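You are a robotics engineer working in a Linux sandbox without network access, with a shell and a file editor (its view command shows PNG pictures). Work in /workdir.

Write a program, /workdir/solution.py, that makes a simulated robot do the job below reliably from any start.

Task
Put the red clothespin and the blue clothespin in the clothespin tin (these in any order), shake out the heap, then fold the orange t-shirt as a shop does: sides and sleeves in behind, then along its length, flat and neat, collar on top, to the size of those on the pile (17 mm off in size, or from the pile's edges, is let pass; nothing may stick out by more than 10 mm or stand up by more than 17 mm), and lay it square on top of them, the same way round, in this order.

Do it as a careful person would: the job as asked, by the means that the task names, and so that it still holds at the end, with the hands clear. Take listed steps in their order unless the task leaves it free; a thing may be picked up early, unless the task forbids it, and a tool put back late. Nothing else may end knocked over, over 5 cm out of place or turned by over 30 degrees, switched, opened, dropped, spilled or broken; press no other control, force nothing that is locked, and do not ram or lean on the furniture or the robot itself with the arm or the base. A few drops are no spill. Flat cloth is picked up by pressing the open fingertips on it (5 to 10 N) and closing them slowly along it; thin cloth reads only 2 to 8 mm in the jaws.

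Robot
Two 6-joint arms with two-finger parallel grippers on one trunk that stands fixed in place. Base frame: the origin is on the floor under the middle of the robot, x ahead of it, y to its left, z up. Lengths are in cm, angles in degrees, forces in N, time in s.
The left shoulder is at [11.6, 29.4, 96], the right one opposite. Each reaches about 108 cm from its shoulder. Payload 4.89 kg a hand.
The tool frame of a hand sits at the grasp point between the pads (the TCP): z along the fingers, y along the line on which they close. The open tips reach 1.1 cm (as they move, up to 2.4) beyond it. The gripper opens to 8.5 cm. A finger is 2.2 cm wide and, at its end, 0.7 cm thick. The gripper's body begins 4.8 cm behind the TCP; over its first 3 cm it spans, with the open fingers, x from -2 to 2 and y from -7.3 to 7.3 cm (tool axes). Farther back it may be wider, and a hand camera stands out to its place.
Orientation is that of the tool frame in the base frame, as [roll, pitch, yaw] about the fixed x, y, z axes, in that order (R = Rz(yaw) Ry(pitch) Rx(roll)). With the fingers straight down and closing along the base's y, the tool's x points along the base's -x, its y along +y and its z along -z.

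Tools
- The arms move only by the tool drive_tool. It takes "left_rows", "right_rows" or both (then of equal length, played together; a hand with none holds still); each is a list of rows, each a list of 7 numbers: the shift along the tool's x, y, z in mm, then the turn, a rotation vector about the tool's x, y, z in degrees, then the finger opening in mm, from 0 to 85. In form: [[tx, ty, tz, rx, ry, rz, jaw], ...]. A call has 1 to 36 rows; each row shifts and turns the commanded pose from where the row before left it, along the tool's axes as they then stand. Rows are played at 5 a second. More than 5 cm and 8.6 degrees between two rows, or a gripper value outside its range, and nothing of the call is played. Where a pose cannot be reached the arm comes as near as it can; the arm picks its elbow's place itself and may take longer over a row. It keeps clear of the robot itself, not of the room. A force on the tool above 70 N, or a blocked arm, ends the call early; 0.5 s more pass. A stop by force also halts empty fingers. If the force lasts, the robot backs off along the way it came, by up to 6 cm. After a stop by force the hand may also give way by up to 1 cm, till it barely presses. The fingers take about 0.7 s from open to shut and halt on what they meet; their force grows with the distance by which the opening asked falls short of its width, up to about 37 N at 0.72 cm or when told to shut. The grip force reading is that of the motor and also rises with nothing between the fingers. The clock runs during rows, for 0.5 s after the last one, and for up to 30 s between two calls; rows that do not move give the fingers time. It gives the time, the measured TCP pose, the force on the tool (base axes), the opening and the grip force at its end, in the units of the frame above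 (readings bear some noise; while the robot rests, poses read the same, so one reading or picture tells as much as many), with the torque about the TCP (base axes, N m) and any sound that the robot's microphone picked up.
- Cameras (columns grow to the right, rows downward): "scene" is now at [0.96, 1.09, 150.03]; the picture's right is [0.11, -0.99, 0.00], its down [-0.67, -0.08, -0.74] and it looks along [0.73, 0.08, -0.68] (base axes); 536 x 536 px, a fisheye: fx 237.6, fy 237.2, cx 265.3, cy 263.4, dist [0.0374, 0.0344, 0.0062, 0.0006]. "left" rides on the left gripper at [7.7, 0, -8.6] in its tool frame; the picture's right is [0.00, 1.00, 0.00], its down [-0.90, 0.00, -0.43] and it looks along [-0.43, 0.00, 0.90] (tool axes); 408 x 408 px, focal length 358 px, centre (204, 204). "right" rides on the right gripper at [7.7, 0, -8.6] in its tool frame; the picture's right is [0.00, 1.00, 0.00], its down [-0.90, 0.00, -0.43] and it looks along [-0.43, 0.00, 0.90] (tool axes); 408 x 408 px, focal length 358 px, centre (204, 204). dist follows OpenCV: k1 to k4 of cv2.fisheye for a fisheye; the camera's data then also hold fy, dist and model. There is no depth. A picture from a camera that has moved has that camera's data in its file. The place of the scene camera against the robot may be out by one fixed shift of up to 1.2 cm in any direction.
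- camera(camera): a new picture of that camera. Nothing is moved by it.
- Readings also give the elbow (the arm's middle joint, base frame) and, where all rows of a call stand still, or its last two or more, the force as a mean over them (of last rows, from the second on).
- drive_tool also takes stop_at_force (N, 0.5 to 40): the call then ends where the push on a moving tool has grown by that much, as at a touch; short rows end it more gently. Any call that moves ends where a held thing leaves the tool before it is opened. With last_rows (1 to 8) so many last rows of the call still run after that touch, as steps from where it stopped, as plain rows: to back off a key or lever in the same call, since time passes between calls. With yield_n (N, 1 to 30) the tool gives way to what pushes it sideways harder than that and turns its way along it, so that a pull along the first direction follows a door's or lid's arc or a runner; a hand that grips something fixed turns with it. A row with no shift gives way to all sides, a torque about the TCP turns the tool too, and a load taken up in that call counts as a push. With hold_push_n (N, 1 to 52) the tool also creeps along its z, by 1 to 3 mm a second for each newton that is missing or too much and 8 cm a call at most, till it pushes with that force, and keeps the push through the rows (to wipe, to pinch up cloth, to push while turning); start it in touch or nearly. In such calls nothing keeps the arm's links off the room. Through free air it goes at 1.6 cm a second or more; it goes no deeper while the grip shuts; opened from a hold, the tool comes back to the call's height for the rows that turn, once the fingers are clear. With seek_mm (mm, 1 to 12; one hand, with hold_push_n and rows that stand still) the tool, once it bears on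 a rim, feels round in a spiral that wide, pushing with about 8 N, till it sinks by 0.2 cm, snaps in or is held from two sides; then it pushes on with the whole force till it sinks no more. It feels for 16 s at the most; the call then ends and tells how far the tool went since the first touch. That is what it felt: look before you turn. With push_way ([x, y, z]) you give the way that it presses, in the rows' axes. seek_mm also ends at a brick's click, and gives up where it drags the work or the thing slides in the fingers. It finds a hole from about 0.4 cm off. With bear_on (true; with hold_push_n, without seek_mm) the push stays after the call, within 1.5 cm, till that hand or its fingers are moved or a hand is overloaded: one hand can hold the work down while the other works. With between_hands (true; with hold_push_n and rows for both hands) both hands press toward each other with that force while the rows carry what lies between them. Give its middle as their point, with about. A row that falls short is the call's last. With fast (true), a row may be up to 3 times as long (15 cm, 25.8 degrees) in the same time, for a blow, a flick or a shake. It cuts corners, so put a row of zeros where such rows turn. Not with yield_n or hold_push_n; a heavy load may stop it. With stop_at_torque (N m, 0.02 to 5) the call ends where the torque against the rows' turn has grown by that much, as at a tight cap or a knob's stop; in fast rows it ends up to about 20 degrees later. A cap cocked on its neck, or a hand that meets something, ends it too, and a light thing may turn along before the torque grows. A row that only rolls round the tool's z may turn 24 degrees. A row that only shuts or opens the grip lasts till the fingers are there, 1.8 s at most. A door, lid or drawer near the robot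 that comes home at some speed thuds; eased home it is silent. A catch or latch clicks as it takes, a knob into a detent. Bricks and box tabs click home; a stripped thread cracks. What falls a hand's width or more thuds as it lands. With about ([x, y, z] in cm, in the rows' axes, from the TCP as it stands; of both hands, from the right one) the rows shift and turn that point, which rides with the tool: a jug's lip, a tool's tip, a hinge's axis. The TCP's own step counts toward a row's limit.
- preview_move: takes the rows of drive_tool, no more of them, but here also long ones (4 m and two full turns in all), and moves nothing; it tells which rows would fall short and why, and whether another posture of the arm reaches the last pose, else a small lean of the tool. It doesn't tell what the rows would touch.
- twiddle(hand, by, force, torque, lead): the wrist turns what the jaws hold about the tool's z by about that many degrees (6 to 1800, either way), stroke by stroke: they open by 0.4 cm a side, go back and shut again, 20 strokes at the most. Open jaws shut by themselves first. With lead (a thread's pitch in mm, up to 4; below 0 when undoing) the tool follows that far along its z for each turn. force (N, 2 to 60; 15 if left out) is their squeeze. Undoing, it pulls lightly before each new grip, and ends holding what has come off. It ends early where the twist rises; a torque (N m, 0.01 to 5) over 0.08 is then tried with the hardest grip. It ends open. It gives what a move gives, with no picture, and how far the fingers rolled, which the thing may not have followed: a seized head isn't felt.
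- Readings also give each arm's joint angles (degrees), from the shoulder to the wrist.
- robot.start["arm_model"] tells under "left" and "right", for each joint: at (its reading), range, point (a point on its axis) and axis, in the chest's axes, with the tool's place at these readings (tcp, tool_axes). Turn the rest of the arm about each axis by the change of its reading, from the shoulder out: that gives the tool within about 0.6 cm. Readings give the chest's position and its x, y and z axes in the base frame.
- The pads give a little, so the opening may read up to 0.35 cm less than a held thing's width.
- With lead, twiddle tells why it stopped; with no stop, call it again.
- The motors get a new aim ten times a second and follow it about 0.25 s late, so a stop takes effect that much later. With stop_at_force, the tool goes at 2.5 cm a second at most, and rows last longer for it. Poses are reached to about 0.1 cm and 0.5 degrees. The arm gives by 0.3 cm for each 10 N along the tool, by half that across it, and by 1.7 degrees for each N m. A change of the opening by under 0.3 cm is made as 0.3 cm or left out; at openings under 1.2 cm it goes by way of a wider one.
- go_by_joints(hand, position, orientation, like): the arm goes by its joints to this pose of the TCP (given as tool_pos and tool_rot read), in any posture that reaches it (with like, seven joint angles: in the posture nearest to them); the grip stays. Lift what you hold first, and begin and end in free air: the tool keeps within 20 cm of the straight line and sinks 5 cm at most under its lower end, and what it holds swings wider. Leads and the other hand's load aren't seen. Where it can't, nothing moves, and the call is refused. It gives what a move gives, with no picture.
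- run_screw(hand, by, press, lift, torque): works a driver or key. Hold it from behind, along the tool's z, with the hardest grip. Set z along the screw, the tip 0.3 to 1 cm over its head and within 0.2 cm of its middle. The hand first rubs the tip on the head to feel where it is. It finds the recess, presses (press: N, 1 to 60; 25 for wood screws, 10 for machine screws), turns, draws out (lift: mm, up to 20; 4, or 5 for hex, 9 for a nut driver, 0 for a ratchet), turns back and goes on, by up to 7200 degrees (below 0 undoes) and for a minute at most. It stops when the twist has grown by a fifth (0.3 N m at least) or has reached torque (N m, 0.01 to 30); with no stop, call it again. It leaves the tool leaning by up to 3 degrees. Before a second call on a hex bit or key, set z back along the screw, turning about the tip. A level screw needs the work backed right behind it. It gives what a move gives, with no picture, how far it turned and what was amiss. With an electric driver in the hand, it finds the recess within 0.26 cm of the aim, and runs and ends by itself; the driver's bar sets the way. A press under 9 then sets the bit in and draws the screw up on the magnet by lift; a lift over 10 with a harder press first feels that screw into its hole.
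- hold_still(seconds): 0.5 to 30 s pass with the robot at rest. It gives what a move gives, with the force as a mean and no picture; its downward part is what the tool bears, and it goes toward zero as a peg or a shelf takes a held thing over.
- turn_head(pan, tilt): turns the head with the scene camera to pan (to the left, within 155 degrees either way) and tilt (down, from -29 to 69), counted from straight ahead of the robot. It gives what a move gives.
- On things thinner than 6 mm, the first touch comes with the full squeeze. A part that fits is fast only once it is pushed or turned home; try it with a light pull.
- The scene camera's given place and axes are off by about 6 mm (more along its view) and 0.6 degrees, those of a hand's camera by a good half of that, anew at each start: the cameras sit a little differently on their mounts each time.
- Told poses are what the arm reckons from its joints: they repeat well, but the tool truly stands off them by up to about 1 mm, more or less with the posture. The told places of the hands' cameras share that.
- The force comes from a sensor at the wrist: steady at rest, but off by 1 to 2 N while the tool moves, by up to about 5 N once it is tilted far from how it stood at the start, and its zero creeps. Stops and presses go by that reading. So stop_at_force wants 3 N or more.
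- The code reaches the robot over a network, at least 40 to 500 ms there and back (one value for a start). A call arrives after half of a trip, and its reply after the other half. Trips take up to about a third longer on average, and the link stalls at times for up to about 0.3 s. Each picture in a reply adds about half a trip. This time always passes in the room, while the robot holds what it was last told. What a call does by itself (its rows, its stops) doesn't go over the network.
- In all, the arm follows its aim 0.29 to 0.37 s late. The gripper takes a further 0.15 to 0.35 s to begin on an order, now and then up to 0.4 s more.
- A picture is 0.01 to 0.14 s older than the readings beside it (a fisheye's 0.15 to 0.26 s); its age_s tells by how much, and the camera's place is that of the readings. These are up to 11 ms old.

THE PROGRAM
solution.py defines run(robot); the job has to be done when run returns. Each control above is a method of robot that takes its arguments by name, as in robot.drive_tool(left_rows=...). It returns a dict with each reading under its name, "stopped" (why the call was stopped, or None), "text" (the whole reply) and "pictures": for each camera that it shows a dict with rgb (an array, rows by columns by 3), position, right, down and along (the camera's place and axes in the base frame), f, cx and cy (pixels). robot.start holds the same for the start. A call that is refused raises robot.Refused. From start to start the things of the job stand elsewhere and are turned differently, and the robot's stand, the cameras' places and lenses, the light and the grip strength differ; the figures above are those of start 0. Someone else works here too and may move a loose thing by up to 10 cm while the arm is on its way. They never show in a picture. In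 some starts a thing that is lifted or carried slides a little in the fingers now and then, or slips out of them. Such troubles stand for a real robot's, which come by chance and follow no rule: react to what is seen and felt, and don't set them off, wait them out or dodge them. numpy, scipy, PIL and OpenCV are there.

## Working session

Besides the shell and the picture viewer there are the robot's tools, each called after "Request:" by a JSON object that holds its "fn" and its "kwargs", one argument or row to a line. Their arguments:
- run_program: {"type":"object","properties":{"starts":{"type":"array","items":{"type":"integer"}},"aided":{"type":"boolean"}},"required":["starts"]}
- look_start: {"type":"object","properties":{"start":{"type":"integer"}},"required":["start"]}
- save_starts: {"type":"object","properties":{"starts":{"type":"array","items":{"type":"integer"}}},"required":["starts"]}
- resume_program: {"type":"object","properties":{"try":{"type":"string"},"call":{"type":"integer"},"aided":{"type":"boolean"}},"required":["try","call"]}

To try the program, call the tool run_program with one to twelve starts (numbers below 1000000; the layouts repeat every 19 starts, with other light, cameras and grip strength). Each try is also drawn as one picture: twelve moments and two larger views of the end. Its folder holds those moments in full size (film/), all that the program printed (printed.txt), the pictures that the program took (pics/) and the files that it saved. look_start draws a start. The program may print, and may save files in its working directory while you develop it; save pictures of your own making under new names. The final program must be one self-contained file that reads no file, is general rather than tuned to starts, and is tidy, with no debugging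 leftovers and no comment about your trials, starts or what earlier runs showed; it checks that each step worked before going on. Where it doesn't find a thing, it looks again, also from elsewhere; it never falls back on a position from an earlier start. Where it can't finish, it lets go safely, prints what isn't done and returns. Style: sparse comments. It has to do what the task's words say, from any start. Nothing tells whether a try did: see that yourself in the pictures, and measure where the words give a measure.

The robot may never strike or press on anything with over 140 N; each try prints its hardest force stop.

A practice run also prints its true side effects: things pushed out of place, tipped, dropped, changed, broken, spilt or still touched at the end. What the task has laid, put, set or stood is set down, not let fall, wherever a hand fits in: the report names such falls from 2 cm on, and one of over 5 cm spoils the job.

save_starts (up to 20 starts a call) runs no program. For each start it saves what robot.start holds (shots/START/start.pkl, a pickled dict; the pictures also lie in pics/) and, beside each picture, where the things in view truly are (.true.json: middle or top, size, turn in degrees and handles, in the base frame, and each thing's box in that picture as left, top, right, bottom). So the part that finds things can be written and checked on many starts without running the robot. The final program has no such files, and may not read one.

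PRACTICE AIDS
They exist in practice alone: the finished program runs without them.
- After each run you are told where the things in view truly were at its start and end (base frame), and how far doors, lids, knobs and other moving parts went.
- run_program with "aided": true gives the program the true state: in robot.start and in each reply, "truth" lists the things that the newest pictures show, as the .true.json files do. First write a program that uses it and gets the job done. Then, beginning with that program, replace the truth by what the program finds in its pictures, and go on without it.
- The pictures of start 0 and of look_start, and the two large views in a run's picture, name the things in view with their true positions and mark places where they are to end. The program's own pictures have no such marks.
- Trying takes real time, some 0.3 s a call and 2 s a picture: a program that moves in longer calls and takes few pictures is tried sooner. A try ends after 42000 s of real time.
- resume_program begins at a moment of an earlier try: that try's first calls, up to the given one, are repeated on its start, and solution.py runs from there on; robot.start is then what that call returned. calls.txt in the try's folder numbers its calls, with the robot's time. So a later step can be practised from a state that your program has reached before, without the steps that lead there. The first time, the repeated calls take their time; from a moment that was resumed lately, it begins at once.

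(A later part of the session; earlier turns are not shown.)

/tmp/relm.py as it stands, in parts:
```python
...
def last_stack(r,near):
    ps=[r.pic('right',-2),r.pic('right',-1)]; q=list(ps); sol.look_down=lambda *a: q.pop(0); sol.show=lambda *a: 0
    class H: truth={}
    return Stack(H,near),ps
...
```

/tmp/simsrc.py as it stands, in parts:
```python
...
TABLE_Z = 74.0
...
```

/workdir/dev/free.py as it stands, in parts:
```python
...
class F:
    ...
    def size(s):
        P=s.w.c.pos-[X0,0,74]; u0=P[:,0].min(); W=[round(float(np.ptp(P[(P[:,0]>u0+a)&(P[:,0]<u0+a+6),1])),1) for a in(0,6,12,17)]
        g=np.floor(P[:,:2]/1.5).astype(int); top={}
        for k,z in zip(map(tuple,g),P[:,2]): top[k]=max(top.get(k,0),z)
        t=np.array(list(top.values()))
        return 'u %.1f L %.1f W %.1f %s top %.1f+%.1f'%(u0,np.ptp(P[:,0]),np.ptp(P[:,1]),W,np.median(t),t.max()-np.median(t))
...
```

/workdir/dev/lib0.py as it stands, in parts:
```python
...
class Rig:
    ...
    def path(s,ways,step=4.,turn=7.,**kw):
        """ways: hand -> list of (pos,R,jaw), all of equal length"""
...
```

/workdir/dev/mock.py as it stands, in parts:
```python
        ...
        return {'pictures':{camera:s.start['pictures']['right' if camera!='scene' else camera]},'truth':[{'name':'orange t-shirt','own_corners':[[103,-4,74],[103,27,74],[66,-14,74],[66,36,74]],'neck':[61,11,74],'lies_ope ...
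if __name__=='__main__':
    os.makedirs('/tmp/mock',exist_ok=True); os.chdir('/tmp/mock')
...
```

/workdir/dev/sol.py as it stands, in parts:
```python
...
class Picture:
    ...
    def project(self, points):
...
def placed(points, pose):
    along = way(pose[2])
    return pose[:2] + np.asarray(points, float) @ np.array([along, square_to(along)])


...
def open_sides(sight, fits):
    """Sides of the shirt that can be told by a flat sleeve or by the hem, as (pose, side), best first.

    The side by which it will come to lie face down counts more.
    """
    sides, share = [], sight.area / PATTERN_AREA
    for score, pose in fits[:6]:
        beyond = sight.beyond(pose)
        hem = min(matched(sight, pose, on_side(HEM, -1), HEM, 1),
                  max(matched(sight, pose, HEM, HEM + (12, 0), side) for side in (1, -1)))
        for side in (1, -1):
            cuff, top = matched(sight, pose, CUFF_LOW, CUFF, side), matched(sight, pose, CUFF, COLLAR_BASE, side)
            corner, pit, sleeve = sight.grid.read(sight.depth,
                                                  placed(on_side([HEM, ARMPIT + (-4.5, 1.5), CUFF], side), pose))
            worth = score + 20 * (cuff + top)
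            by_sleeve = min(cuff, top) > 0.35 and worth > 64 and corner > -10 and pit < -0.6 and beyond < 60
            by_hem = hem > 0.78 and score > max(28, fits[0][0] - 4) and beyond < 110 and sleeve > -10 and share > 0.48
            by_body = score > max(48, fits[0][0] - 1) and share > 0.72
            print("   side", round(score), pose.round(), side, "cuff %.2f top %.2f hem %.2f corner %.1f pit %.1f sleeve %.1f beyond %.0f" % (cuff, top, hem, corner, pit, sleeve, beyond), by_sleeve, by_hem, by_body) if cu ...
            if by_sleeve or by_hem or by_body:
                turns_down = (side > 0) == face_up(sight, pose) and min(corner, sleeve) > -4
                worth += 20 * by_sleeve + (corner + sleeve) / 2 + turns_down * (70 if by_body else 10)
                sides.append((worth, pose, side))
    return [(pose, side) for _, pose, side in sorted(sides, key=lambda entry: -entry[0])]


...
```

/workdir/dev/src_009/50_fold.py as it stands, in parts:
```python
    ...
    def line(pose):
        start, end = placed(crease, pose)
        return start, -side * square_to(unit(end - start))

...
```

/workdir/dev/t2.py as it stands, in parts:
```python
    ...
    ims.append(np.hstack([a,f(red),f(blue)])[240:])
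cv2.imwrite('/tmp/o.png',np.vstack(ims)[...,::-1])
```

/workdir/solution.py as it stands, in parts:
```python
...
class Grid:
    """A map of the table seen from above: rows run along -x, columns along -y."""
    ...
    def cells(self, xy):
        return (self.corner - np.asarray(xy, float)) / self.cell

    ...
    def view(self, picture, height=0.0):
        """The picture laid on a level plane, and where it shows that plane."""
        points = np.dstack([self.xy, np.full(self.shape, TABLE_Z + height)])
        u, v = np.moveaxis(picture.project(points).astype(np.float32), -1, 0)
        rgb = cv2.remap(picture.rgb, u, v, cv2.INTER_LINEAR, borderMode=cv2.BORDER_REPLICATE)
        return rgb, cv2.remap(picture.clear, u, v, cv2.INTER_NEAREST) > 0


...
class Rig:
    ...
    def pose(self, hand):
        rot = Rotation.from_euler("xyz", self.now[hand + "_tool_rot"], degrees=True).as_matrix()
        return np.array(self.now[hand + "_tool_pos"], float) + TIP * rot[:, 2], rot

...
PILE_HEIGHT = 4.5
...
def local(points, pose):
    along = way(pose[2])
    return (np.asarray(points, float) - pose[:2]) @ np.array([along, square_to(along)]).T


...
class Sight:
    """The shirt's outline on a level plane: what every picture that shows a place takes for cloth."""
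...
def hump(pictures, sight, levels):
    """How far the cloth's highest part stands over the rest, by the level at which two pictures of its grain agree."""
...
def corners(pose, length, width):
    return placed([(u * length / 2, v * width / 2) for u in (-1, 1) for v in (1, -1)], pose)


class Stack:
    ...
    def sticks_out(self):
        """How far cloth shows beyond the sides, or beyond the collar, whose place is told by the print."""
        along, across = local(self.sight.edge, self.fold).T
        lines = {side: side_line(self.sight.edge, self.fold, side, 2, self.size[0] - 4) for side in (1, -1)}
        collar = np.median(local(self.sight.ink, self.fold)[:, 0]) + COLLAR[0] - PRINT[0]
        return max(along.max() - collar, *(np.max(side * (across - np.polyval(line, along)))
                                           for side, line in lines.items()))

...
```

Request:
{"fn": "run_program", "kwargs": {
  "starts": [67,68,69,70,71,72,73,74,75,76,77,78]
}}

```text
start 67: the program ran to its end; ended at 831 s after 318 calls; force stops 0; side effects: none; picture: runs/015_start67/film.png
truly, at the start (base frame, cm): red clothespin middle [68.2, 43.9, 74.7], turned -79.0 degrees; blue clothespin middle [74.8, 38.3, 74.7], turned -85.0 degrees; orange t-shirt middle [85.3, 0.4, 76.8], its own corners (two of the hem, then the upper outer ends) [[85.1, -6.2, 74.2], [92.9, -1.3, 74.2], [94.8, 2.3, 74.1], [78.4, -5.8, 74.1]], the middle of its top edge [85.0, 10.6, 74.2], 20% lying open; folded blue t-shirt middle [78.5, -29.9, 77.9], turned -78.0 degrees; folded yellow t-shirt middle [78.5, -28.9, 75.8], turned -81.0 degrees; laundry board middle [78.2, -29.6, 74.4], turned -79.0 degrees
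truly, at the end (base frame, cm): red clothespin middle [86.0, 45.8, 75.1], turned -91.0 degrees; clothespin tin inside top [87.2, 45.6, 74.4], turned -113.0 degrees; blue clothespin middle [88.7, 45.6, 75.1], turned -92.0 degrees; orange t-shirt middle [77.8, -30.1, 80.3], its own corners (two of the hem, then the upper outer ends) [[86.2, -26.2, 80.3], [86.4, -28.7, 80.2], [79.6, -28.2, 79.8], [82.3, -33.5, 80.5]], the middle of its top edge [87.3, -26.8, 79.3], 27% lying open; folded blue t-shirt middle [79.0, -29.9, 77.9], turned -76.0 degrees; folded yellow t-shirt middle [78.9, -29.0, 75.8], turned -79.0 degrees; laundry board middle [78.7, -29.7, 74.4], turned -78.0 degrees; clothespin tin middle [87.2, 45.6, 76.5], turned -113.0 degrees
truly, parts that move: brown carton left bottom flap turns from 90 (shut) to 0 (open) degrees: 0 at the start, 0 to 0 on the way, 0 at the end
Taking hold anew: the cloth slipped from the fingers
Beginning the t-shirt anew: the sides are not folded to size

start 68: the program ran to its end; ended at 981 s after 352 calls; force stops 0; side effects: none; picture: runs/015_start68/film.png
truly, at the start (base frame, cm): red clothespin middle [66.3, 43.8, 74.7], turned -116.0 degrees; blue clothespin middle [72.5, 40.6, 74.7], turned -86.0 degrees; orange t-shirt middle [86.3, 0.7, 76.8], its own corners (two of the hem, then the upper outer ends) [[91.5, -3.3, 74.2], [92.0, 5.9, 74.2], [90.2, 9.5, 74.1], [87.4, -8.5, 74.1]], the middle of its top edge [77.8, 6.3, 74.2], 21% lying open
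truly, at the end (base frame, cm): red clothespin middle [88.2, 39.6, 75.1], turned -90.0 degrees; clothespin tin inside top [89.6, 39.4, 74.4], turned -85.0 degrees; blue clothespin middle [91.0, 39.7, 75.1], turned -92.0 degrees; orange t-shirt middle [75.8, -40.2, 80.1], its own corners (two of the hem, then the upper outer ends) [[86.9, -36.5, 79.5], [86.3, -43.7, 79.5], [80.1, -38.9, 79.7], [78.2, -44.1, 80.3]], the middle of its top edge [86.3, -38.7, 80.1], 28% lying open; folded blue t-shirt middle [76.8, -40.3, 77.9], turned -89.0 degrees; folded yellow t-shirt middle [76.6, -40.0, 75.8], turned -91.0 degrees; laundry board middle [76.5, -40.0, 74.4], turned -90.0 degrees
Taking hold anew: the cloth slipped from the fingers
Beginning the t-shirt anew: the t-shirt does not lie square on the pile
Taking hold anew: the cloth slipped from the fingers

start 69: the program ran to its end; ended at 1550 s after 609 calls; force stops 0; side effects: none; picture: runs/015_start69/film.png
truly, at the start (base frame, cm): red clothespin middle [65.9, 43.9, 74.7], turned -77.0 degrees; clothespin tin inside top [88.5, 45.2, 74.4], turned -80.0 degrees; blue clothespin middle [74.5, 39.5, 74.7], turned -98.0 degrees; orange t-shirt middle [84.5, 1.9, 76.8], its own corners (two of the hem, then the upper outer ends) [[78.2, 3.8, 74.2], [81.0, -5.0, 74.2], [83.9, -7.7, 74.1], [80.3, 10.2, 74.1]], the middle of its top edge [94.4, -0.4, 74.2], 20% lying open
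truly, at the end (base frame, cm): red clothespin middle [87.3, 45.3, 75.1], turned -91.0 degrees; clothespin tin inside top [88.5, 45.2, 74.4], turned -80.0 degrees; blue clothespin middle [90.0, 45.4, 75.1], turned -92.0 degrees; orange t-shirt middle [80.1, -37.9, 80.2], its own corners (two of the hem, then the upper outer ends) [[92.6, -36.5, 80.4], [87.7, -46.7, 79.9], [84.5, -35.5, 80.5], [81.9, -42.1, 80.2]], the middle of its top edge [90.4, -41.5, 79.6], 29% lying open; folded blue t-shirt middle [80.4, -37.9, 77.9], turned -107.0 degrees; folded yellow t-shirt middle [80.3, -37.5, 75.8], turned -110.0 degrees; laundry board middle [80.3, -37.6, 74.4], turned -108.0 degrees; clothespin tin middle [88.5, 45.2, 76.5], turned -80.0 degrees
Beginning the t-shirt anew: the fold is out of reach
Beginning the t-shirt anew: the collar is not in the middle

start 70: the program ran to its end; ended at 793 s after 315 calls; force stops 0; side effects: none; picture: runs/015_start70/film.png
truly, at the start (base frame, cm): red clothespin middle [65.7, 38.2, 74.7], turned -81.0 degrees; clothespin tin inside top [89.2, 44.1, 74.4], turned -88.0 degrees; blue clothespin middle [75.0, 39.6, 74.7], turned -82.0 degrees; orange t-shirt middle [84.4, 1.6, 76.8], its own corners (two of the hem, then the upper outer ends) [[77.9, 1.1, 74.2], [83.5, -6.1, 74.2], [87.3, -7.6, 74.1], [77.5, 7.8, 74.1]], the middle of its top edge [94.5, 2.9, 74.2], 21% lying open; clothespin tin middle [89.2, 44.1, 76.5], turned -88.0 degrees
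truly, at the end (base frame, cm): red clothespin middle [88.1, 44.1, 75.1], turned -90.0 degrees; clothespin tin inside top [89.2, 44.1, 74.4], turned -88.0 degrees; blue clothespin middle [90.8, 44.2, 75.1], turned -92.0 degrees; orange t-shirt middle [85.9, -37.4, 80.1], its own corners (two of the hem, then the upper outer ends) [[96.6, -32.5, 79.4], [96.4, -37.3, 80.0], [89.4, -33.1, 79.8], [88.0, -40.8, 80.6]], the middle of its top edge [96.0, -34.0, 80.2], 28% lying open; folded blue t-shirt middle [86.7, -36.9, 77.9], turned -78.0 degrees; folded yellow t-shirt middle [86.6, -35.9, 75.8], turned -80.0 degrees; laundry board middle [86.4, -36.6, 74.4], turned -79.0 degrees

start 71: the program ran to its end; ended at 418 s after 192 calls; force stops 0; side effects: none; picture: runs/015_start71/film.png
truly, at the start (base frame, cm): red clothespin middle [67.7, 41.6, 74.7], turned -103.0 degrees; clothespin tin inside top [88.5, 42.5, 74.4], turned -114.0 degrees; blue clothespin middle [75.1, 40.6, 74.7], turned -104.0 degrees; orange t-shirt middle [84.4, 1.5, 76.8], its own corners (two of the hem, then the upper outer ends) [[77.9, 0.9, 74.2], [83.7, -6.2, 74.2], [87.5, -7.6, 74.1], [77.4, 7.6, 74.1]], the middle of its top edge [94.5, 3.1, 74.2], 20% lying open; folded blue t-shirt middle [78.7, -41.4, 77.9], turned -70.0 degrees; folded yellow t-shirt middle [78.5, -40.9, 75.8], turned -72.0 degrees; laundry board middle [78.4, -41.2, 74.4], turned -71.0 degrees
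truly, at the end (base frame, cm): red clothespin middle [87.2, 42.6, 75.1], turned -90.0 degrees; clothespin tin inside top [88.5, 42.5, 74.4], turned -114.0 degrees; blue clothespin middle [89.9, 42.6, 75.1], turned -92.0 degrees; orange t-shirt middle [78.4, -41.6, 80.3], its own corners (two of the hem, then the upper outer ends) [[86.2, -35.8, 79.5], [89.2, -40.8, 79.5], [78.3, -38.4, 80.3], [81.7, -43.2, 80.8]], the middle of its top edge [88.5, -37.4, 79.1], 28% lying open; folded blue t-shirt middle [79.3, -41.5, 77.9], turned -68.0 degrees; folded yellow t-shirt middle [79.0, -41.2, 75.8], turned -71.0 degrees; laundry board middle [78.9, -41.3, 74.4], turned -69.0 degrees; clothespin tin middle [88.5, 42.5, 76.5], turned -114.0 degrees

start 72: the program ran to its end; ended at 496 s after 207 calls; force stops 0; side effects: none; picture: runs/015_start72/film.png
truly, at the start (base frame, cm): red clothespin middle [68.0, 42.1, 74.7], turned -103.0 degrees; blue clothespin middle [75.0, 38.5, 74.7], turned -90.0 degrees; orange t-shirt middle [86.5, 1.9, 76.8], its own corners (two of the hem, then the upper outer ends) [[92.2, 5.2, 74.2], [83.9, 9.2, 74.2], [79.9, 8.9, 74.1], [95.5, -0.7, 74.1]], the middle of its top edge [78.0, -3.8, 74.2], 20% lying open
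truly, at the end (base frame, cm): red clothespin middle [89.5, 41.9, 75.1], turned -89.0 degrees; clothespin tin inside top [90.7, 41.8, 74.4], turned -87.0 degrees; blue clothespin middle [92.2, 41.8, 75.1], turned -92.0 degrees; orange t-shirt middle [86.1, -35.3, 80.4], its own corners (two of the hem, then the upper outer ends) [[94.6, -31.1, 79.3], [94.2, -38.7, 80.2], [87.8, -30.8, 80.7], [91.1, -39.3, 80.7]], the middle of its top edge [98.0, -32.5, 79.1], 28% lying open; folded blue t-shirt middle [87.3, -35.0, 77.9], turned -79.0 degrees; folded yellow t-shirt middle [87.2, -34.0, 75.8], turned -82.0 degrees

start 73: the program ran to its end; ended at 512 s after 216 calls; force stops 0; side effects: none; picture: runs/015_start73/film.png
truly, at the start (base frame, cm): red clothespin middle [65.3, 40.1, 74.7], turned -90.0 degrees; blue clothespin middle [72.1, 39.4, 74.7], turned -77.0 degrees; orange t-shirt middle [84.8, 0.7, 76.8], its own corners (two of the hem, then the upper outer ends) [[80.8, -4.5, 74.2], [90.0, -5.0, 74.2], [93.6, -3.2, 74.1], [75.5, -0.5, 74.1]], the middle of its top edge [90.3, 9.2, 74.2], 20% lying open; clothespin tin middle [85.2, 43.5, 76.5], turned -58.0 degrees
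truly, at the end (base frame, cm): red clothespin middle [84.1, 43.7, 75.1], turned -90.0 degrees; clothespin tin inside top [85.2, 43.5, 74.4], turned -58.0 degrees; blue clothespin middle [86.9, 43.8, 75.1], turned -90.0 degrees; orange t-shirt middle [76.0, -39.4, 80.1], its own corners (two of the hem, then the upper outer ends) [[85.6, -37.6, 79.9], [85.8, -44.4, 80.3], [79.3, -35.6, 79.9], [79.0, -42.0, 79.9]], the middle of its top edge [86.8, -38.9, 79.5], 28% lying open; folded blue t-shirt middle [77.3, -39.9, 77.9], turned -92.0 degrees; folded yellow t-shirt middle [77.1, -39.8, 75.8], turned -95.0 degrees; laundry board middle [77.0, -39.6, 74.4], turned -94.0 degrees; clothespin tin middle [85.2, 43.5, 76.5], turned -58.0 degrees
truly, parts that move: brown carton back bottom flap turns from 90 (shut) to 0 (open) degrees: 0 at the start, 0 to 0 on the way, 0 at the end
Taking hold anew: the cloth slipped from the fingers

start 74: the program ran to its end; ended at 864 s after 332 calls; force stops 0; side effects: none; picture: runs/015_start74/film.png
truly, at the start (base frame, cm): red clothespin middle [67.4, 37.8, 74.7], turned -101.0 degrees; clothespin tin inside top [90.3, 44.7, 74.4], turned -67.0 degrees; blue clothespin middle [73.7, 40.0, 74.7], turned -104.0 degrees; orange t-shirt middle [85.5, 2.5, 76.8], its own corners (two of the hem, then the upper outer ends) [[84.6, 9.0, 74.2], [77.8, 2.9, 74.2], [76.5, -0.9, 74.1], [91.3, 9.9, 74.1]], the middle of its top edge [87.5, -7.4, 74.2], 20% lying open
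truly, at the end (base frame, cm): red clothespin middle [89.1, 44.9, 75.1], turned -89.0 degrees; clothespin tin inside top [90.3, 44.7, 74.4], turned -67.0 degrees; blue clothespin middle [91.8, 44.8, 75.1], turned -92.0 degrees; orange t-shirt middle [75.2, -42.3, 80.3], its own corners (two of the hem, then the upper outer ends) [[84.5, -40.4, 79.1], [85.2, -47.5, 79.2], [78.2, -40.2, 79.6], [76.9, -48.5, 80.6]], the middle of its top edge [86.3, -42.2, 79.1], 27% lying open; folded blue t-shirt middle [76.6, -42.3, 77.9], turned -92.0 degrees; folded yellow t-shirt middle [76.4, -42.2, 75.8], turned -95.0 degrees; laundry board middle [76.3, -42.0, 74.4], turned -94.0 degrees
Beginning the t-shirt anew: the collar is not in the middle

start 75: the program ran to its end; ended at 481 s after 205 calls; force stops 0; side effects: none; picture: runs/015_start75/film.png
truly, at the start (base frame, cm): red clothespin middle [65.7, 42.4, 74.7], turned -108.0 degrees; clothespin tin inside top [83.9, 43.6, 74.4], turned -72.0 degrees; blue clothespin middle [72.4, 38.5, 74.7], turned -81.0 degrees; orange t-shirt middle [84.5, 2.0, 76.8], its own corners (two of the hem, then the upper outer ends) [[78.5, 4.5, 74.2], [80.4, -4.5, 74.2], [83.1, -7.5, 74.1], [81.1, 10.6, 74.1]], the middle of its top edge [94.2, -1.2, 74.2], 20% lying open; clothespin tin middle [83.9, 43.6, 76.5], turned -72.0 degrees
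truly, at the end (base frame, cm): red clothespin middle [82.8, 43.6, 75.1], turned -91.0 degrees; clothespin tin inside top [83.9, 43.6, 74.4], turned -72.0 degrees; blue clothespin middle [85.6, 43.7, 75.1], turned -93.0 degrees; orange t-shirt middle [77.9, -31.8, 80.4], its own corners (two of the hem, then the upper outer ends) [[89.3, -28.6, 79.4], [89.3, -39.0, 80.0], [77.0, -28.0, 79.9], [81.0, -33.6, 80.9]], the middle of its top edge [88.6, -32.3, 79.9], 27% lying open; folded blue t-shirt middle [79.4, -31.9, 77.9], turned -87.0 degrees; folded yellow t-shirt middle [79.4, -31.5, 75.8], turned -90.0 degrees; laundry board middle [79.2, -31.6, 74.4], turned -88.0 degrees; clothespin tin middle [83.9, 43.6, 76.5], turned -72.0 degrees

start 76: the program ran to its end; ended at 441 s after 184 calls; force stops 0; side effects: none; picture: runs/015_start76/film.png
truly, at the start (base frame, cm): red clothespin middle [65.4, 40.5, 74.7], turned -92.0 degrees; blue clothespin middle [74.4, 38.4, 74.7], turned -90.0 degrees; orange t-shirt middle [85.5, 0.4, 76.8], its own corners (two of the hem, then the upper outer ends) [[86.4, -6.1, 74.2], [93.2, 0.1, 74.2], [94.5, 3.9, 74.1], [79.8, -7.0, 74.1]], the middle of its top edge [83.4, 10.4, 74.2], 20% lying open
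truly, at the end (base frame, cm): red clothespin middle [85.4, 44.9, 75.1], turned -90.0 degrees; clothespin tin inside top [86.6, 44.8, 74.4], turned -106.0 degrees; blue clothespin middle [88.2, 44.9, 75.1], turned -94.0 degrees; orange t-shirt middle [81.7, -34.0, 80.4], its own corners (two of the hem, then the upper outer ends) [[91.9, -36.1, 79.6], [91.1, -40.1, 79.8], [85.8, -29.0, 79.9], [82.5, -39.8, 80.8]], the middle of its top edge [91.9, -36.2, 80.4], 25% lying open; folded blue t-shirt middle [83.3, -34.8, 77.9], turned -105.0 degrees; folded yellow t-shirt middle [83.1, -34.6, 75.8], turned -107.0 degrees; laundry board middle [83.1, -34.4, 74.4], turned -106.0 degrees; clothespin tin middle [86.6, 44.8, 76.5], turned -106.0 degrees
truly, parts that move: brown carton back bottom flap turns from 90 (shut) to 0 (open) degrees: 0 at the start, 0 to 0 on the way, 0 at the end

start 77: the program ran to its end; ended at 479 s after 204 calls; force stops 0; side effects: none; picture: runs/015_start77/film.png
truly, at the start (base frame, cm): red clothespin middle [65.2, 38.8, 74.7], turned -89.0 degrees; blue clothespin middle [73.3, 38.9, 74.7], turned -107.0 degrees; orange t-shirt middle [85.8, 0.4, 76.8], its own corners (two of the hem, then the upper outer ends) [[88.5, -5.6, 74.2], [93.3, 2.2, 74.2], [93.5, 6.3, 74.1], [82.3, -8.2, 74.1]], the middle of its top edge [81.1, 9.5, 74.2], 20% lying open; folded blue t-shirt middle [78.2, -35.1, 77.9], turned -72.0 degrees; folded yellow t-shirt middle [78.0, -34.5, 75.8], turned -75.0 degrees; laundry board middle [77.8, -34.9, 74.4], turned -73.0 degrees
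truly, at the end (base frame, cm): red clothespin middle [88.6, 41.4, 75.1], turned -90.0 degrees; clothespin tin inside top [89.9, 41.4, 74.4], turned -93.0 degrees; blue clothespin middle [91.9, 41.7, 75.1], turned -92.0 degrees; orange t-shirt middle [77.1, -35.3, 80.4], its own corners (two of the hem, then the upper outer ends) [[86.2, -27.6, 79.7], [87.0, -35.9, 79.5], [78.2, -28.8, 79.9], [81.9, -39.3, 81.7]], the middle of its top edge [87.5, -31.6, 79.1], 27% lying open; folded blue t-shirt middle [78.7, -35.2, 77.9], turned -71.0 degrees; folded yellow t-shirt middle [78.4, -34.7, 75.8], turned -73.0 degrees; laundry board middle [78.3, -35.0, 74.4], turned -72.0 degrees

start 78: the program ran to its end; ended at 539 s after 217 calls; force stops 0; side effects: none; picture: runs/015_start78/film.png
truly, at the start (base frame, cm): red clothespin middle [64.9, 39.4, 74.7], turned -85.0 degrees; clothespin tin inside top [90.8, 41.2, 74.4], turned -80.0 degrees; blue clothespin middle [74.3, 40.0, 74.7], turned -98.0 degrees; orange t-shirt middle [86.5, 1.0, 76.8], its own corners (two of the hem, then the upper outer ends) [[92.6, -1.3, 74.2], [90.4, 7.6, 74.2], [87.6, 10.5, 74.1], [90.2, -7.6, 74.1]], the middle of its top edge [76.7, 3.9, 74.2], 20% lying open; folded blue t-shirt middle [76.0, -34.6, 77.9], turned -87.0 degrees; folded yellow t-shirt middle [76.0, -34.2, 75.8], turned -90.0 degrees
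truly, at the end (base frame, cm): red clothespin middle [89.6, 41.4, 75.1], turned -90.0 degrees; clothespin tin inside top [90.8, 41.2, 74.4], turned -80.0 degrees; blue clothespin middle [92.3, 41.4, 75.1], turned -90.0 degrees; orange t-shirt middle [75.7, -34.8, 80.2], its own corners (two of the hem, then the upper outer ends) [[85.4, -30.2, 79.6], [84.5, -37.4, 79.7], [77.8, -31.2, 79.9], [79.6, -37.7, 80.2]], the middle of its top edge [87.4, -34.1, 79.1], 28% lying open; folded blue t-shirt middle [76.6, -34.7, 77.9], turned -85.0 degrees; folded yellow t-shirt middle [76.6, -34.1, 75.8], turned -87.0 degrees; laundry board middle [76.3, -34.5, 74.4], turned -86.0 degrees
```

```bash
cd /workdir/runs; md5sum ../solution.py; ls 015_start67/pics | wc -l; cat /tmp/rele.py; cat > /tmp/m15.py <<'E'
import sys; sys.path.insert(0,'/tmp'); from relm import *
np.set_printoptions(suppress=True,linewidth=200)
BLUE={67:(79.0,-29.9,-76),68:(76.8,-40.3,-89),69:(80.4,-37.9,-107),70:(86.7,-36.9,-78),71:(79.3,-41.5,-68),72:(87.3,-35.0,-79),73:(77.3,-39.9,-92),74:(76.6,-42.3,-92),75:(79.4,-31.9,-87),76:(83.3,-34.8,-105),77:(78.7,-35.2,-71),78:(76.6,-34.7,-85)}
if __name__=='__main__':
    ims=[]
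    for k,b in BLUE.items():
        r=Run('015_start%d'%k); pile=np.array([b[0],b[1],b[2]+90.])
        st,ps=last_stack(r,pile); size=np.array([22.9,18.9])
        with contextlib.redirect_stdout(io.StringIO()): hp=hump(st.pictures,st.sight,PILE_HEIGHT+np.arange(1,6,.15))
        e=local(st.sight.edge,pile); mis=local(corners(st.pose,*st.size),pile)-corners(np.zeros(3),*size)
        c=local(Sight(ps,PILE_HEIGHT+.8).edge,pile)
        edges=np.array([-e[:,0].min()-11.45,c[:,0].max()-11.45,e[:,1].max()-9.45,-e[:,1].min()-9.45])
        print(k,'size',st.size.round(1),'off',local(st.pose[:2],pile).round(1),'turn %+.1f'%(st.pose[2]-pile[2]),'corner %.1f'%np.abs(mis).max(),'edges(fold,collar,L,R)',edges.round(1),'out %.1f hump %.1f print %+.1f'%(st.sticks_out(),hp,np.median(local(st.sight.ink,st.fold)[:,1])),flush=True)
        g=Grid((pile[0]-16,pile[0]+16,pile[1]-16,pile[1]+16),.08); im=np.ascontiguousarray(np.clip(g.view(ps[0],PILE_HEIGHT+1.5)[0]*1.15,0,255).astype(np.uint8)[...,::-1])
        for grow,col in((0,(255,255,0)),(3.4,(0,255,255))): cv2.polylines(im,[np.round(g.cells(corners(pile,*(size+grow))[[0,1,3,2]])[:,::-1]).astype(np.int32)],1,col,1)
        cv2.putText(im,str(k),(4,18),0,.7,(255,255,255),2); ims.append(cv2.resize(im,(400,400)))
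    cv2.imwrite('/tmp/o.png',np.vstack([np.hstack(ims[i:i+4]) for i in(0,4,8)]))
E
timeout 570 python3 /tmp/m15.py
```

```text
7797831a04f5b225f4dad92f1d63b413  ../solution.py
162
import sys; sys.path.insert(0,'/tmp'); from relm import *
for k in range(55,67):
    r=Run('013_start%d'%k); b=BLUE.get(k)
    first=find_pile(r.pic('right',5)); p0=np.r_[placed((first[1]/2,0),first[0]),first[0][2]]
    pile=np.array([b[0],b[1],b[2]+90.]) if b else p0+(.6,-.35,1.5)
    ps=[r.pic('right',-2),r.pic('right',-1)]; o=[]
    for h in(5.3,6.3):
        e=local(Sight(ps,h).edge,pile); o.append('h%.1f fold %+.1f collar %+.1f right %+.1f left %+.1f'%(h,-e[:,0].min()-11.45,e[:,0].max()-11.45,-e[:,1].min()-9.45,e[:,1].max()-9.45))
    s=Sight(ps,6.8); ink=local(s.ink,pile); e=local(s.edge,pile); m=np.abs(e[:,0]+3)<3
    print(k,*o,'print off-centre %+.1f'%(np.mean(np.percentile(ink[:,1],[3,97]))-(e[m,1].max()+e[m,1].min())/2),sep=' | ')
67 size [22.3 18.5] off [-0.5  0.3] turn +0.9 corner 0.9 edges(fold,collar,L,R) [ 0.2 -0.7  0.1 -0.6] out 0.3 hump 0.9 print +0.3
68 size [22.3 19.5] off [-0.3  0. ] turn +0.2 corner 0.7 edges(fold,collar,L,R) [ 0.  -0.7  0.3  0.3] out 0.1 hump 0.9 print +0.6
69 size [23.2 19.6] off [ 0.7 -0.2] turn -2.4 corner 1.2 edges(fold,collar,L,R) [-0.4  1.1 -0.1  0.9] out 0.3 hump 0.5 print -0.3
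70 size [23.2 19.4] off [ 0.2 -0.4] turn -0.0 corner 0.6 edges(fold,collar,L,R) [-0.1  0.4 -0.1  0.6] out 0.2 hump 0.5 print +0.2
71 size [22.7 18.8] off [0.  0.2] turn +2.2 corner 0.7 edges(fold,collar,L,R) [ 0.   0.2  0.4 -0.3] out 0.2 hump 0.9 print +0.1
72 size [24.  18.2] off [-0.   0.2] turn +1.8 corner 0.9 edges(fold,collar,L,R) [ 0.5  0.7 -0.  -0.4] out 0.1 hump 0.9 print -0.0
73 size [22.7 19.4] off [-0.3  0.5] turn -0.1 corner 0.8 edges(fold,collar,L,R) [ 0.2 -0.5  0.8 -0.3] out 0.3 hump 0.9 print -0.3
74 size [22.7 18.3] off [-0.5 -0.2] turn -2.9 corner 1.1 edges(fold,collar,L,R) [ 0.5 -0.4 -0.5  0.1] out 0.2 hump 0.8 print +0.8
75 size [22.7 18.7] off [-0.5  0.3] turn -0.9 corner 0.7 edges(fold,collar,L,R) [ 0.5 -0.7  0.2 -0.3] out 0.2 hump 1.0 print +0.1
76 size [22.1 17.7] off [-0.9  0.6] turn +0.5 corner 1.4 edges(fold,collar,L,R) [ 0.5 -1.3 -0.  -1.2] out 0.2 hump 0.8 print -0.1
77 size [22.7 18.1] off [-0.5  0.6] turn +0.3 corner 1.1 edges(fold,collar,L,R) [ 0.4 -0.7  0.2 -1.1] out 0.2 hump 0.8 print +0.0
78 size [23.3 18.8] off [0.3 0. ] turn +0.9 corner 0.6 edges(fold,collar,L,R) [-0.1  0.6  0.1 -0. ] out 0.3 hump 0.9 print -0.2
```

View /tmp/o.png

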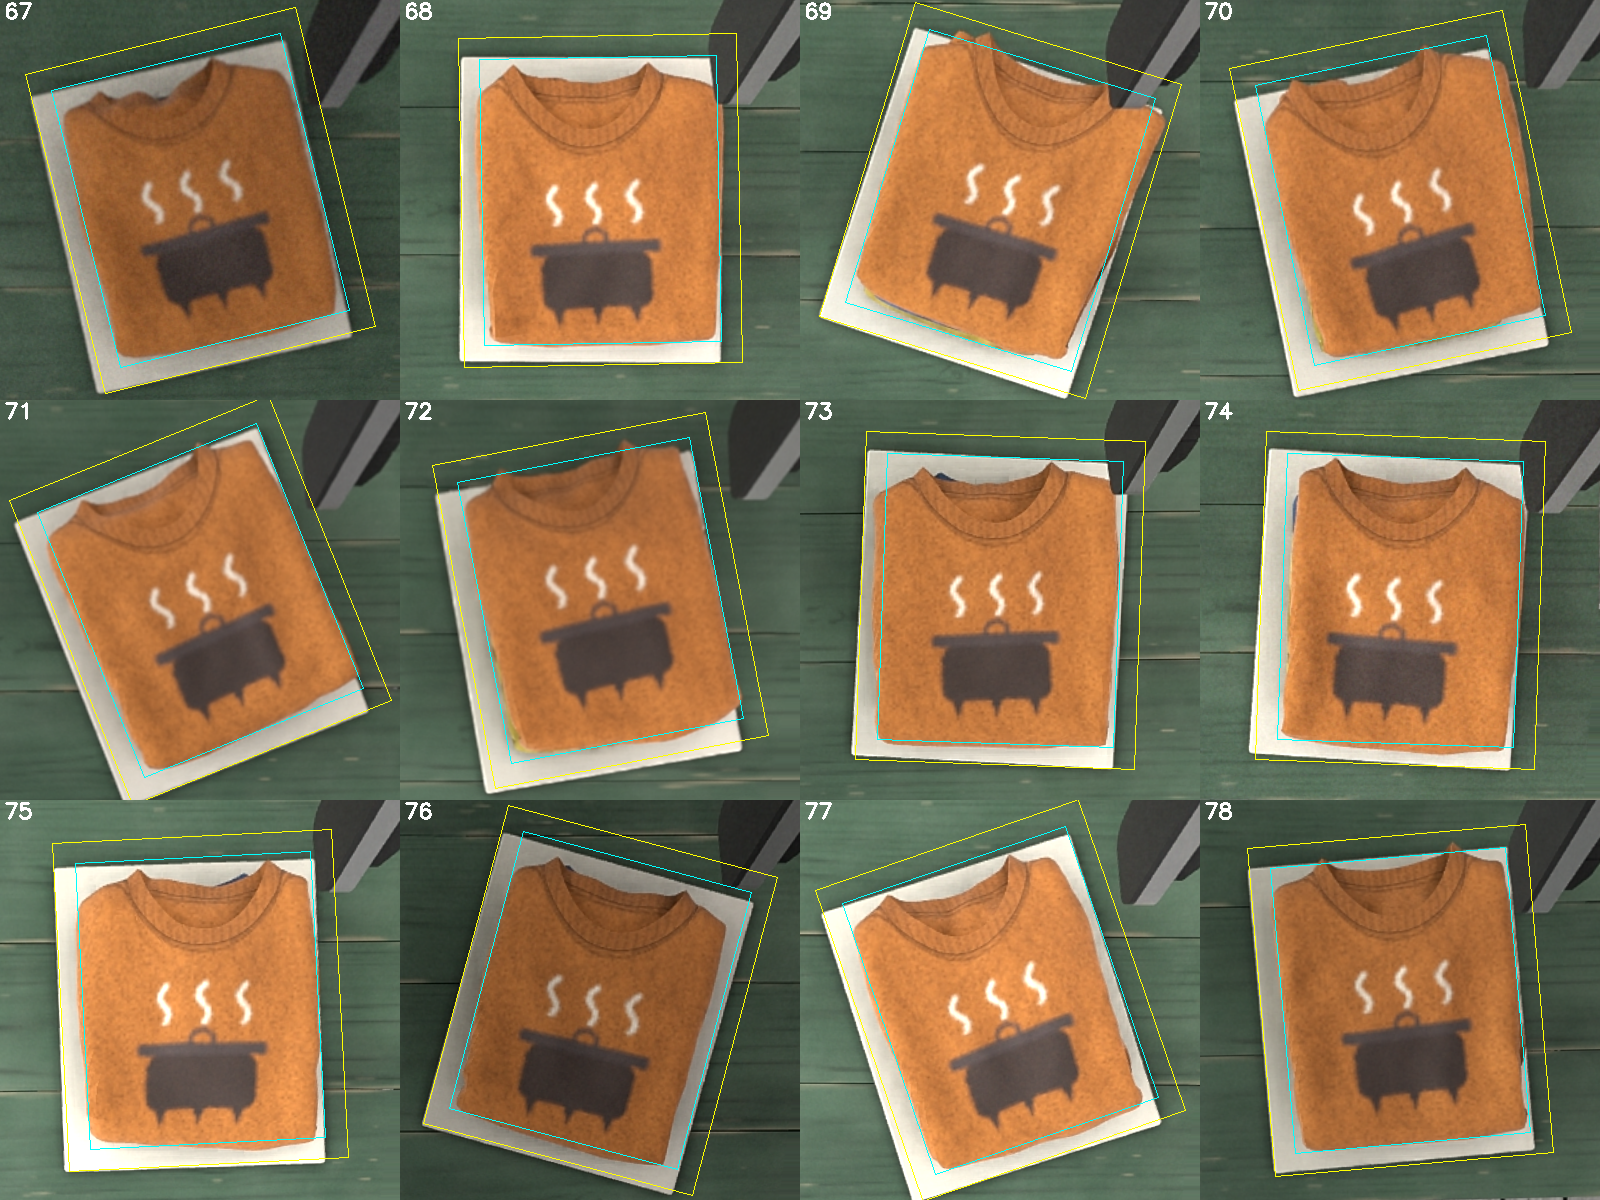

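```bash
cd /workdir/runs; cat > /tmp/z69.py <<'E'
import sys; sys.path.insert(0,'/tmp'); from m15 import *
ims=[]
for k in (69,70,76):
    b=BLUE[k]; r=Run('015_start%d'%k); pile=np.array([b[0],b[1],b[2]+90.]); col=[]
    for p in (r.pic('right',-2),r.pic('right',-1)):
        a,c=np.meshgrid(np.arange(14.5,-13.5,-.055),np.arange(13,-13,-.055),indexing='ij'); xy=placed(np.dstack([a,c]),pile)
        u,v=np.moveaxis(p.project(np.dstack([xy,np.full(a.shape,TABLE_Z+5.6)])).astype(np.float32),-1,0)
        im=np.ascontiguousarray(np.clip(cv2.remap(p.rgb,u,v,cv2.INTER_CUBIC)*1.25,0,255).astype(np.uint8)[...,::-1])
        px=lambda al,ac:(int((13-ac)/.055),int((14.5-al)/.055))
        cv2.rectangle(im,px(11.45,9.45),px(-11.45,-9.45),(255,255,0),1); cv2.line(im,(8,10),(8+int(1/.055),10),(0,255,255),3); cv2.putText(im,str(k),(40,18),0,.6,(255,255,255),2); col.append(im)
    ims.append(np.vstack(col))
cv2.imwrite('/tmp/o.png',np.hstack(ims))
im=cv2.imread('015_start69/film.png'); print(im.shape)
E
python3 /tmp/z69.py; ls 015_start69/film
```

```text
(1000, 1280, 3)
00_0s.png
01_49s.png
02_98s.png
03_169s.png
04_265s.png
05_416s.png
06_657s.png
07_741s.png
08_878s.png
09_1086s.png
10_1337s.png
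11_1550s.png
```

View /tmp/o.png

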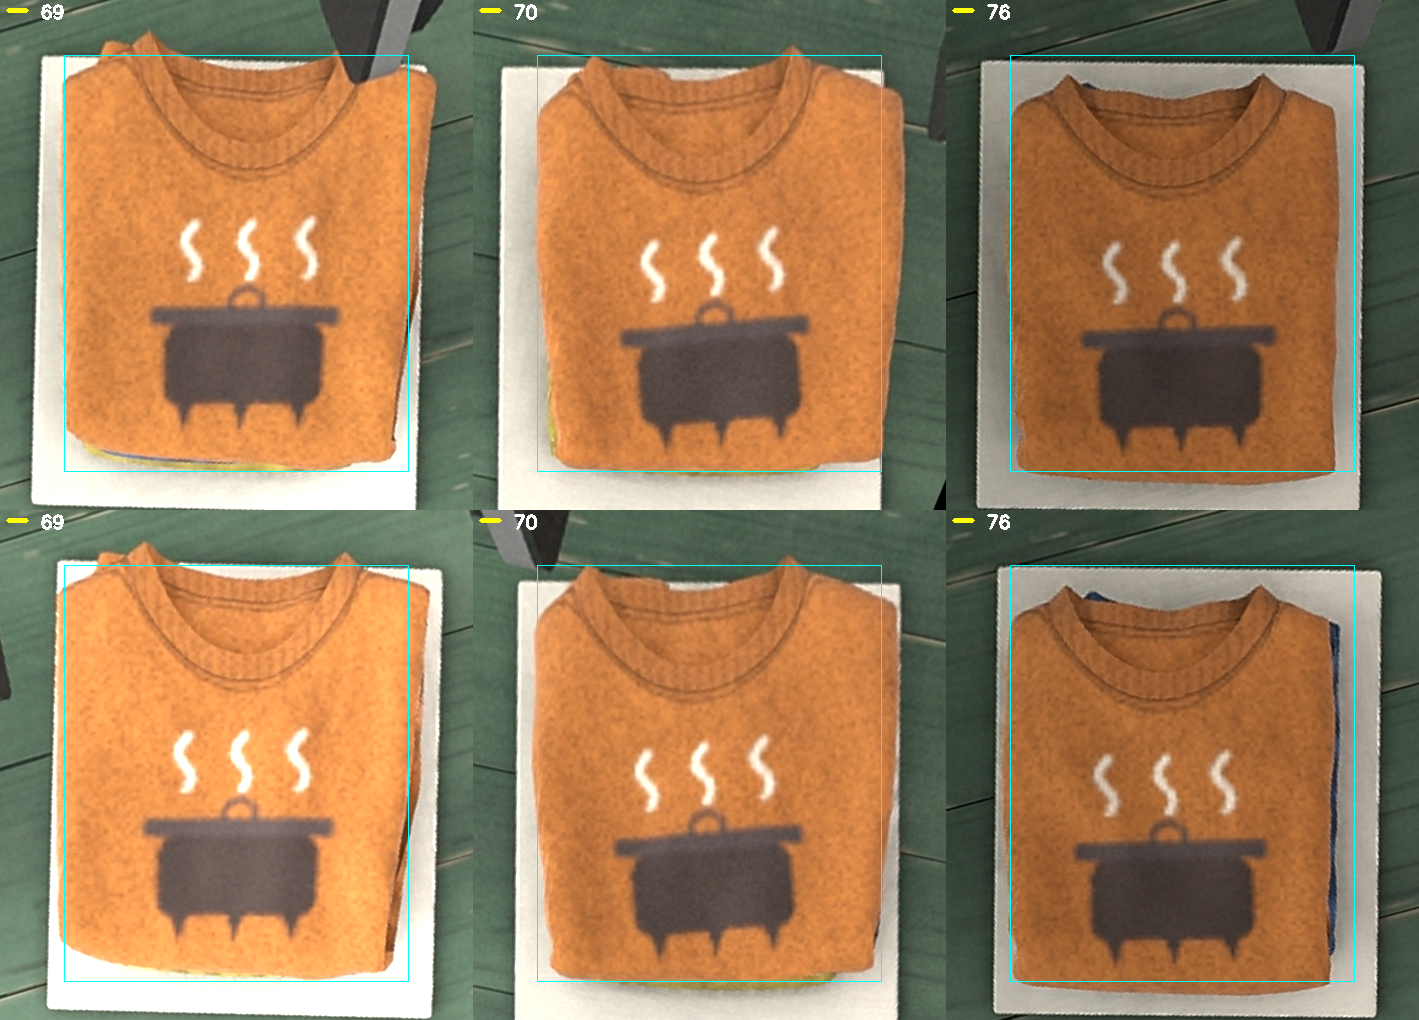

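View /workdir/runs/015_start69/film.png

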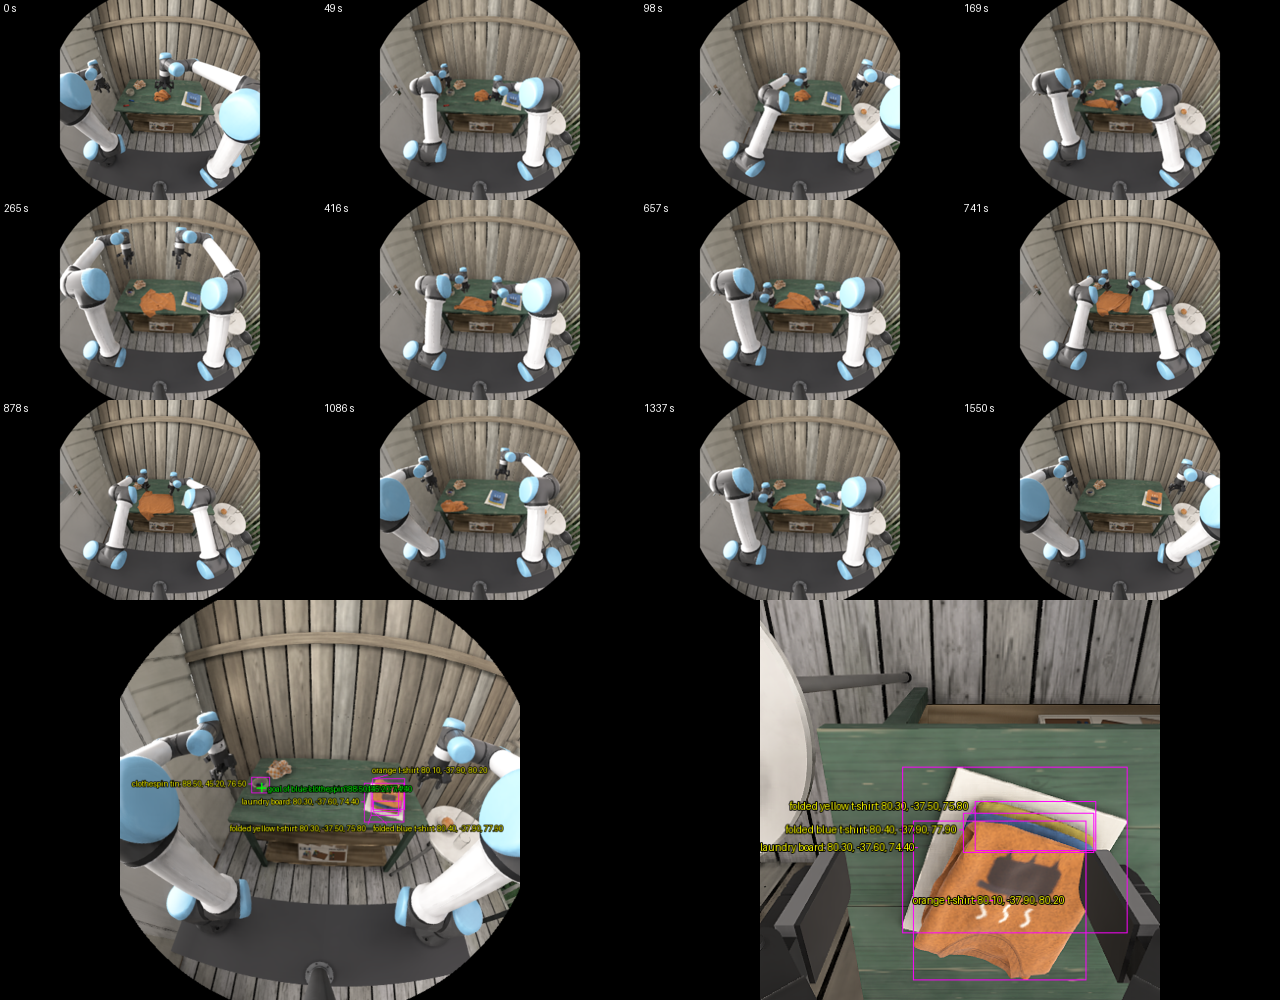

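```bash
cd /workdir; md5sum solution.py runs/015_start67/solution.py runs/015_start78/solution.py; python3 /tmp/lint.py solution.py; wc -l solution.py; grep -n "^import\|^from" solution.py; echo "-- comments"; grep -n "#" solution.py; echo "-- prints / files"; grep -n "print(\|open(\|pickle\|truth\|imwrite\|dbg" solution.py; echo "-- printed"; for k in $(seq 67 78); do echo "$k: $(tr '\n' '|' < runs/015_start$k/printed.txt)"; done
```

```text
7797831a04f5b225f4dad92f1d63b413  solution.py
7797831a04f5b225f4dad92f1d63b413  runs/015_start67/solution.py
7797831a04f5b225f4dad92f1d63b413  runs/015_start78/solution.py
longest [120, 121, 121, 121, 121, 122, 122, 124, 124, 124, 124, 124] 0
1791 solution.py
2:import contextlib
3:import copy
4:import itertools
6:import cv2
7:import numpy as np
8:from scipy import ndimage, optimize, spatial, stats
9:from scipy.spatial.transform import Rotation
-- comments
610:# Half the shirt's outline: along it from the hem, and across from its middle.
997:FUSSY, PATIENT, LAST_FOLD = 1300.0, 1700.0, 2100.0  # seconds until the limits widen, and until no new fold is begun
1518:ROUNDING = np.array([0.95, 0.75])  # the pile's round edges make it look this much smaller
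1519:SAG = np.array([1.95, 0.5])  # a packet grows by this much when it is hung from its fold
1520:SLANT = 0.9  # the sides of the pile's shirts run this many degrees off their middle line
1521:TRAIL = 1.3  # a hanging packet turns this many degrees less than the hands
1660:        collar_end = Sight(self.pictures, PILE_HEIGHT + 0.8).edge  # it lies lower than the rest
-- prints / files
1380:            print("Taking hold anew:", trouble)
1774:            print("Beginning the t-shirt anew:", trouble)
1788:        print(f"Not done: {' and '.join(undone)} ({trouble})")
-- printed
67: Taking hold anew: the cloth slipped from the fingers|Beginning the t-shirt anew: the sides are not folded to size|
68: Taking hold anew: the cloth slipped from the fingers|Beginning the t-shirt anew: the t-shirt does not lie square on the pile|Taking hold anew: the cloth slipped from the fingers|
69: Beginning the t-shirt anew: the fold is out of reach|Beginning the t-shirt anew: the collar is not in the middle|
70: 
71: 
72: 
73: Taking hold anew: the cloth slipped from the fingers|
74: Beginning the t-shirt anew: the collar is not in the middle|
75: 
76: 
77: 
78: 
```

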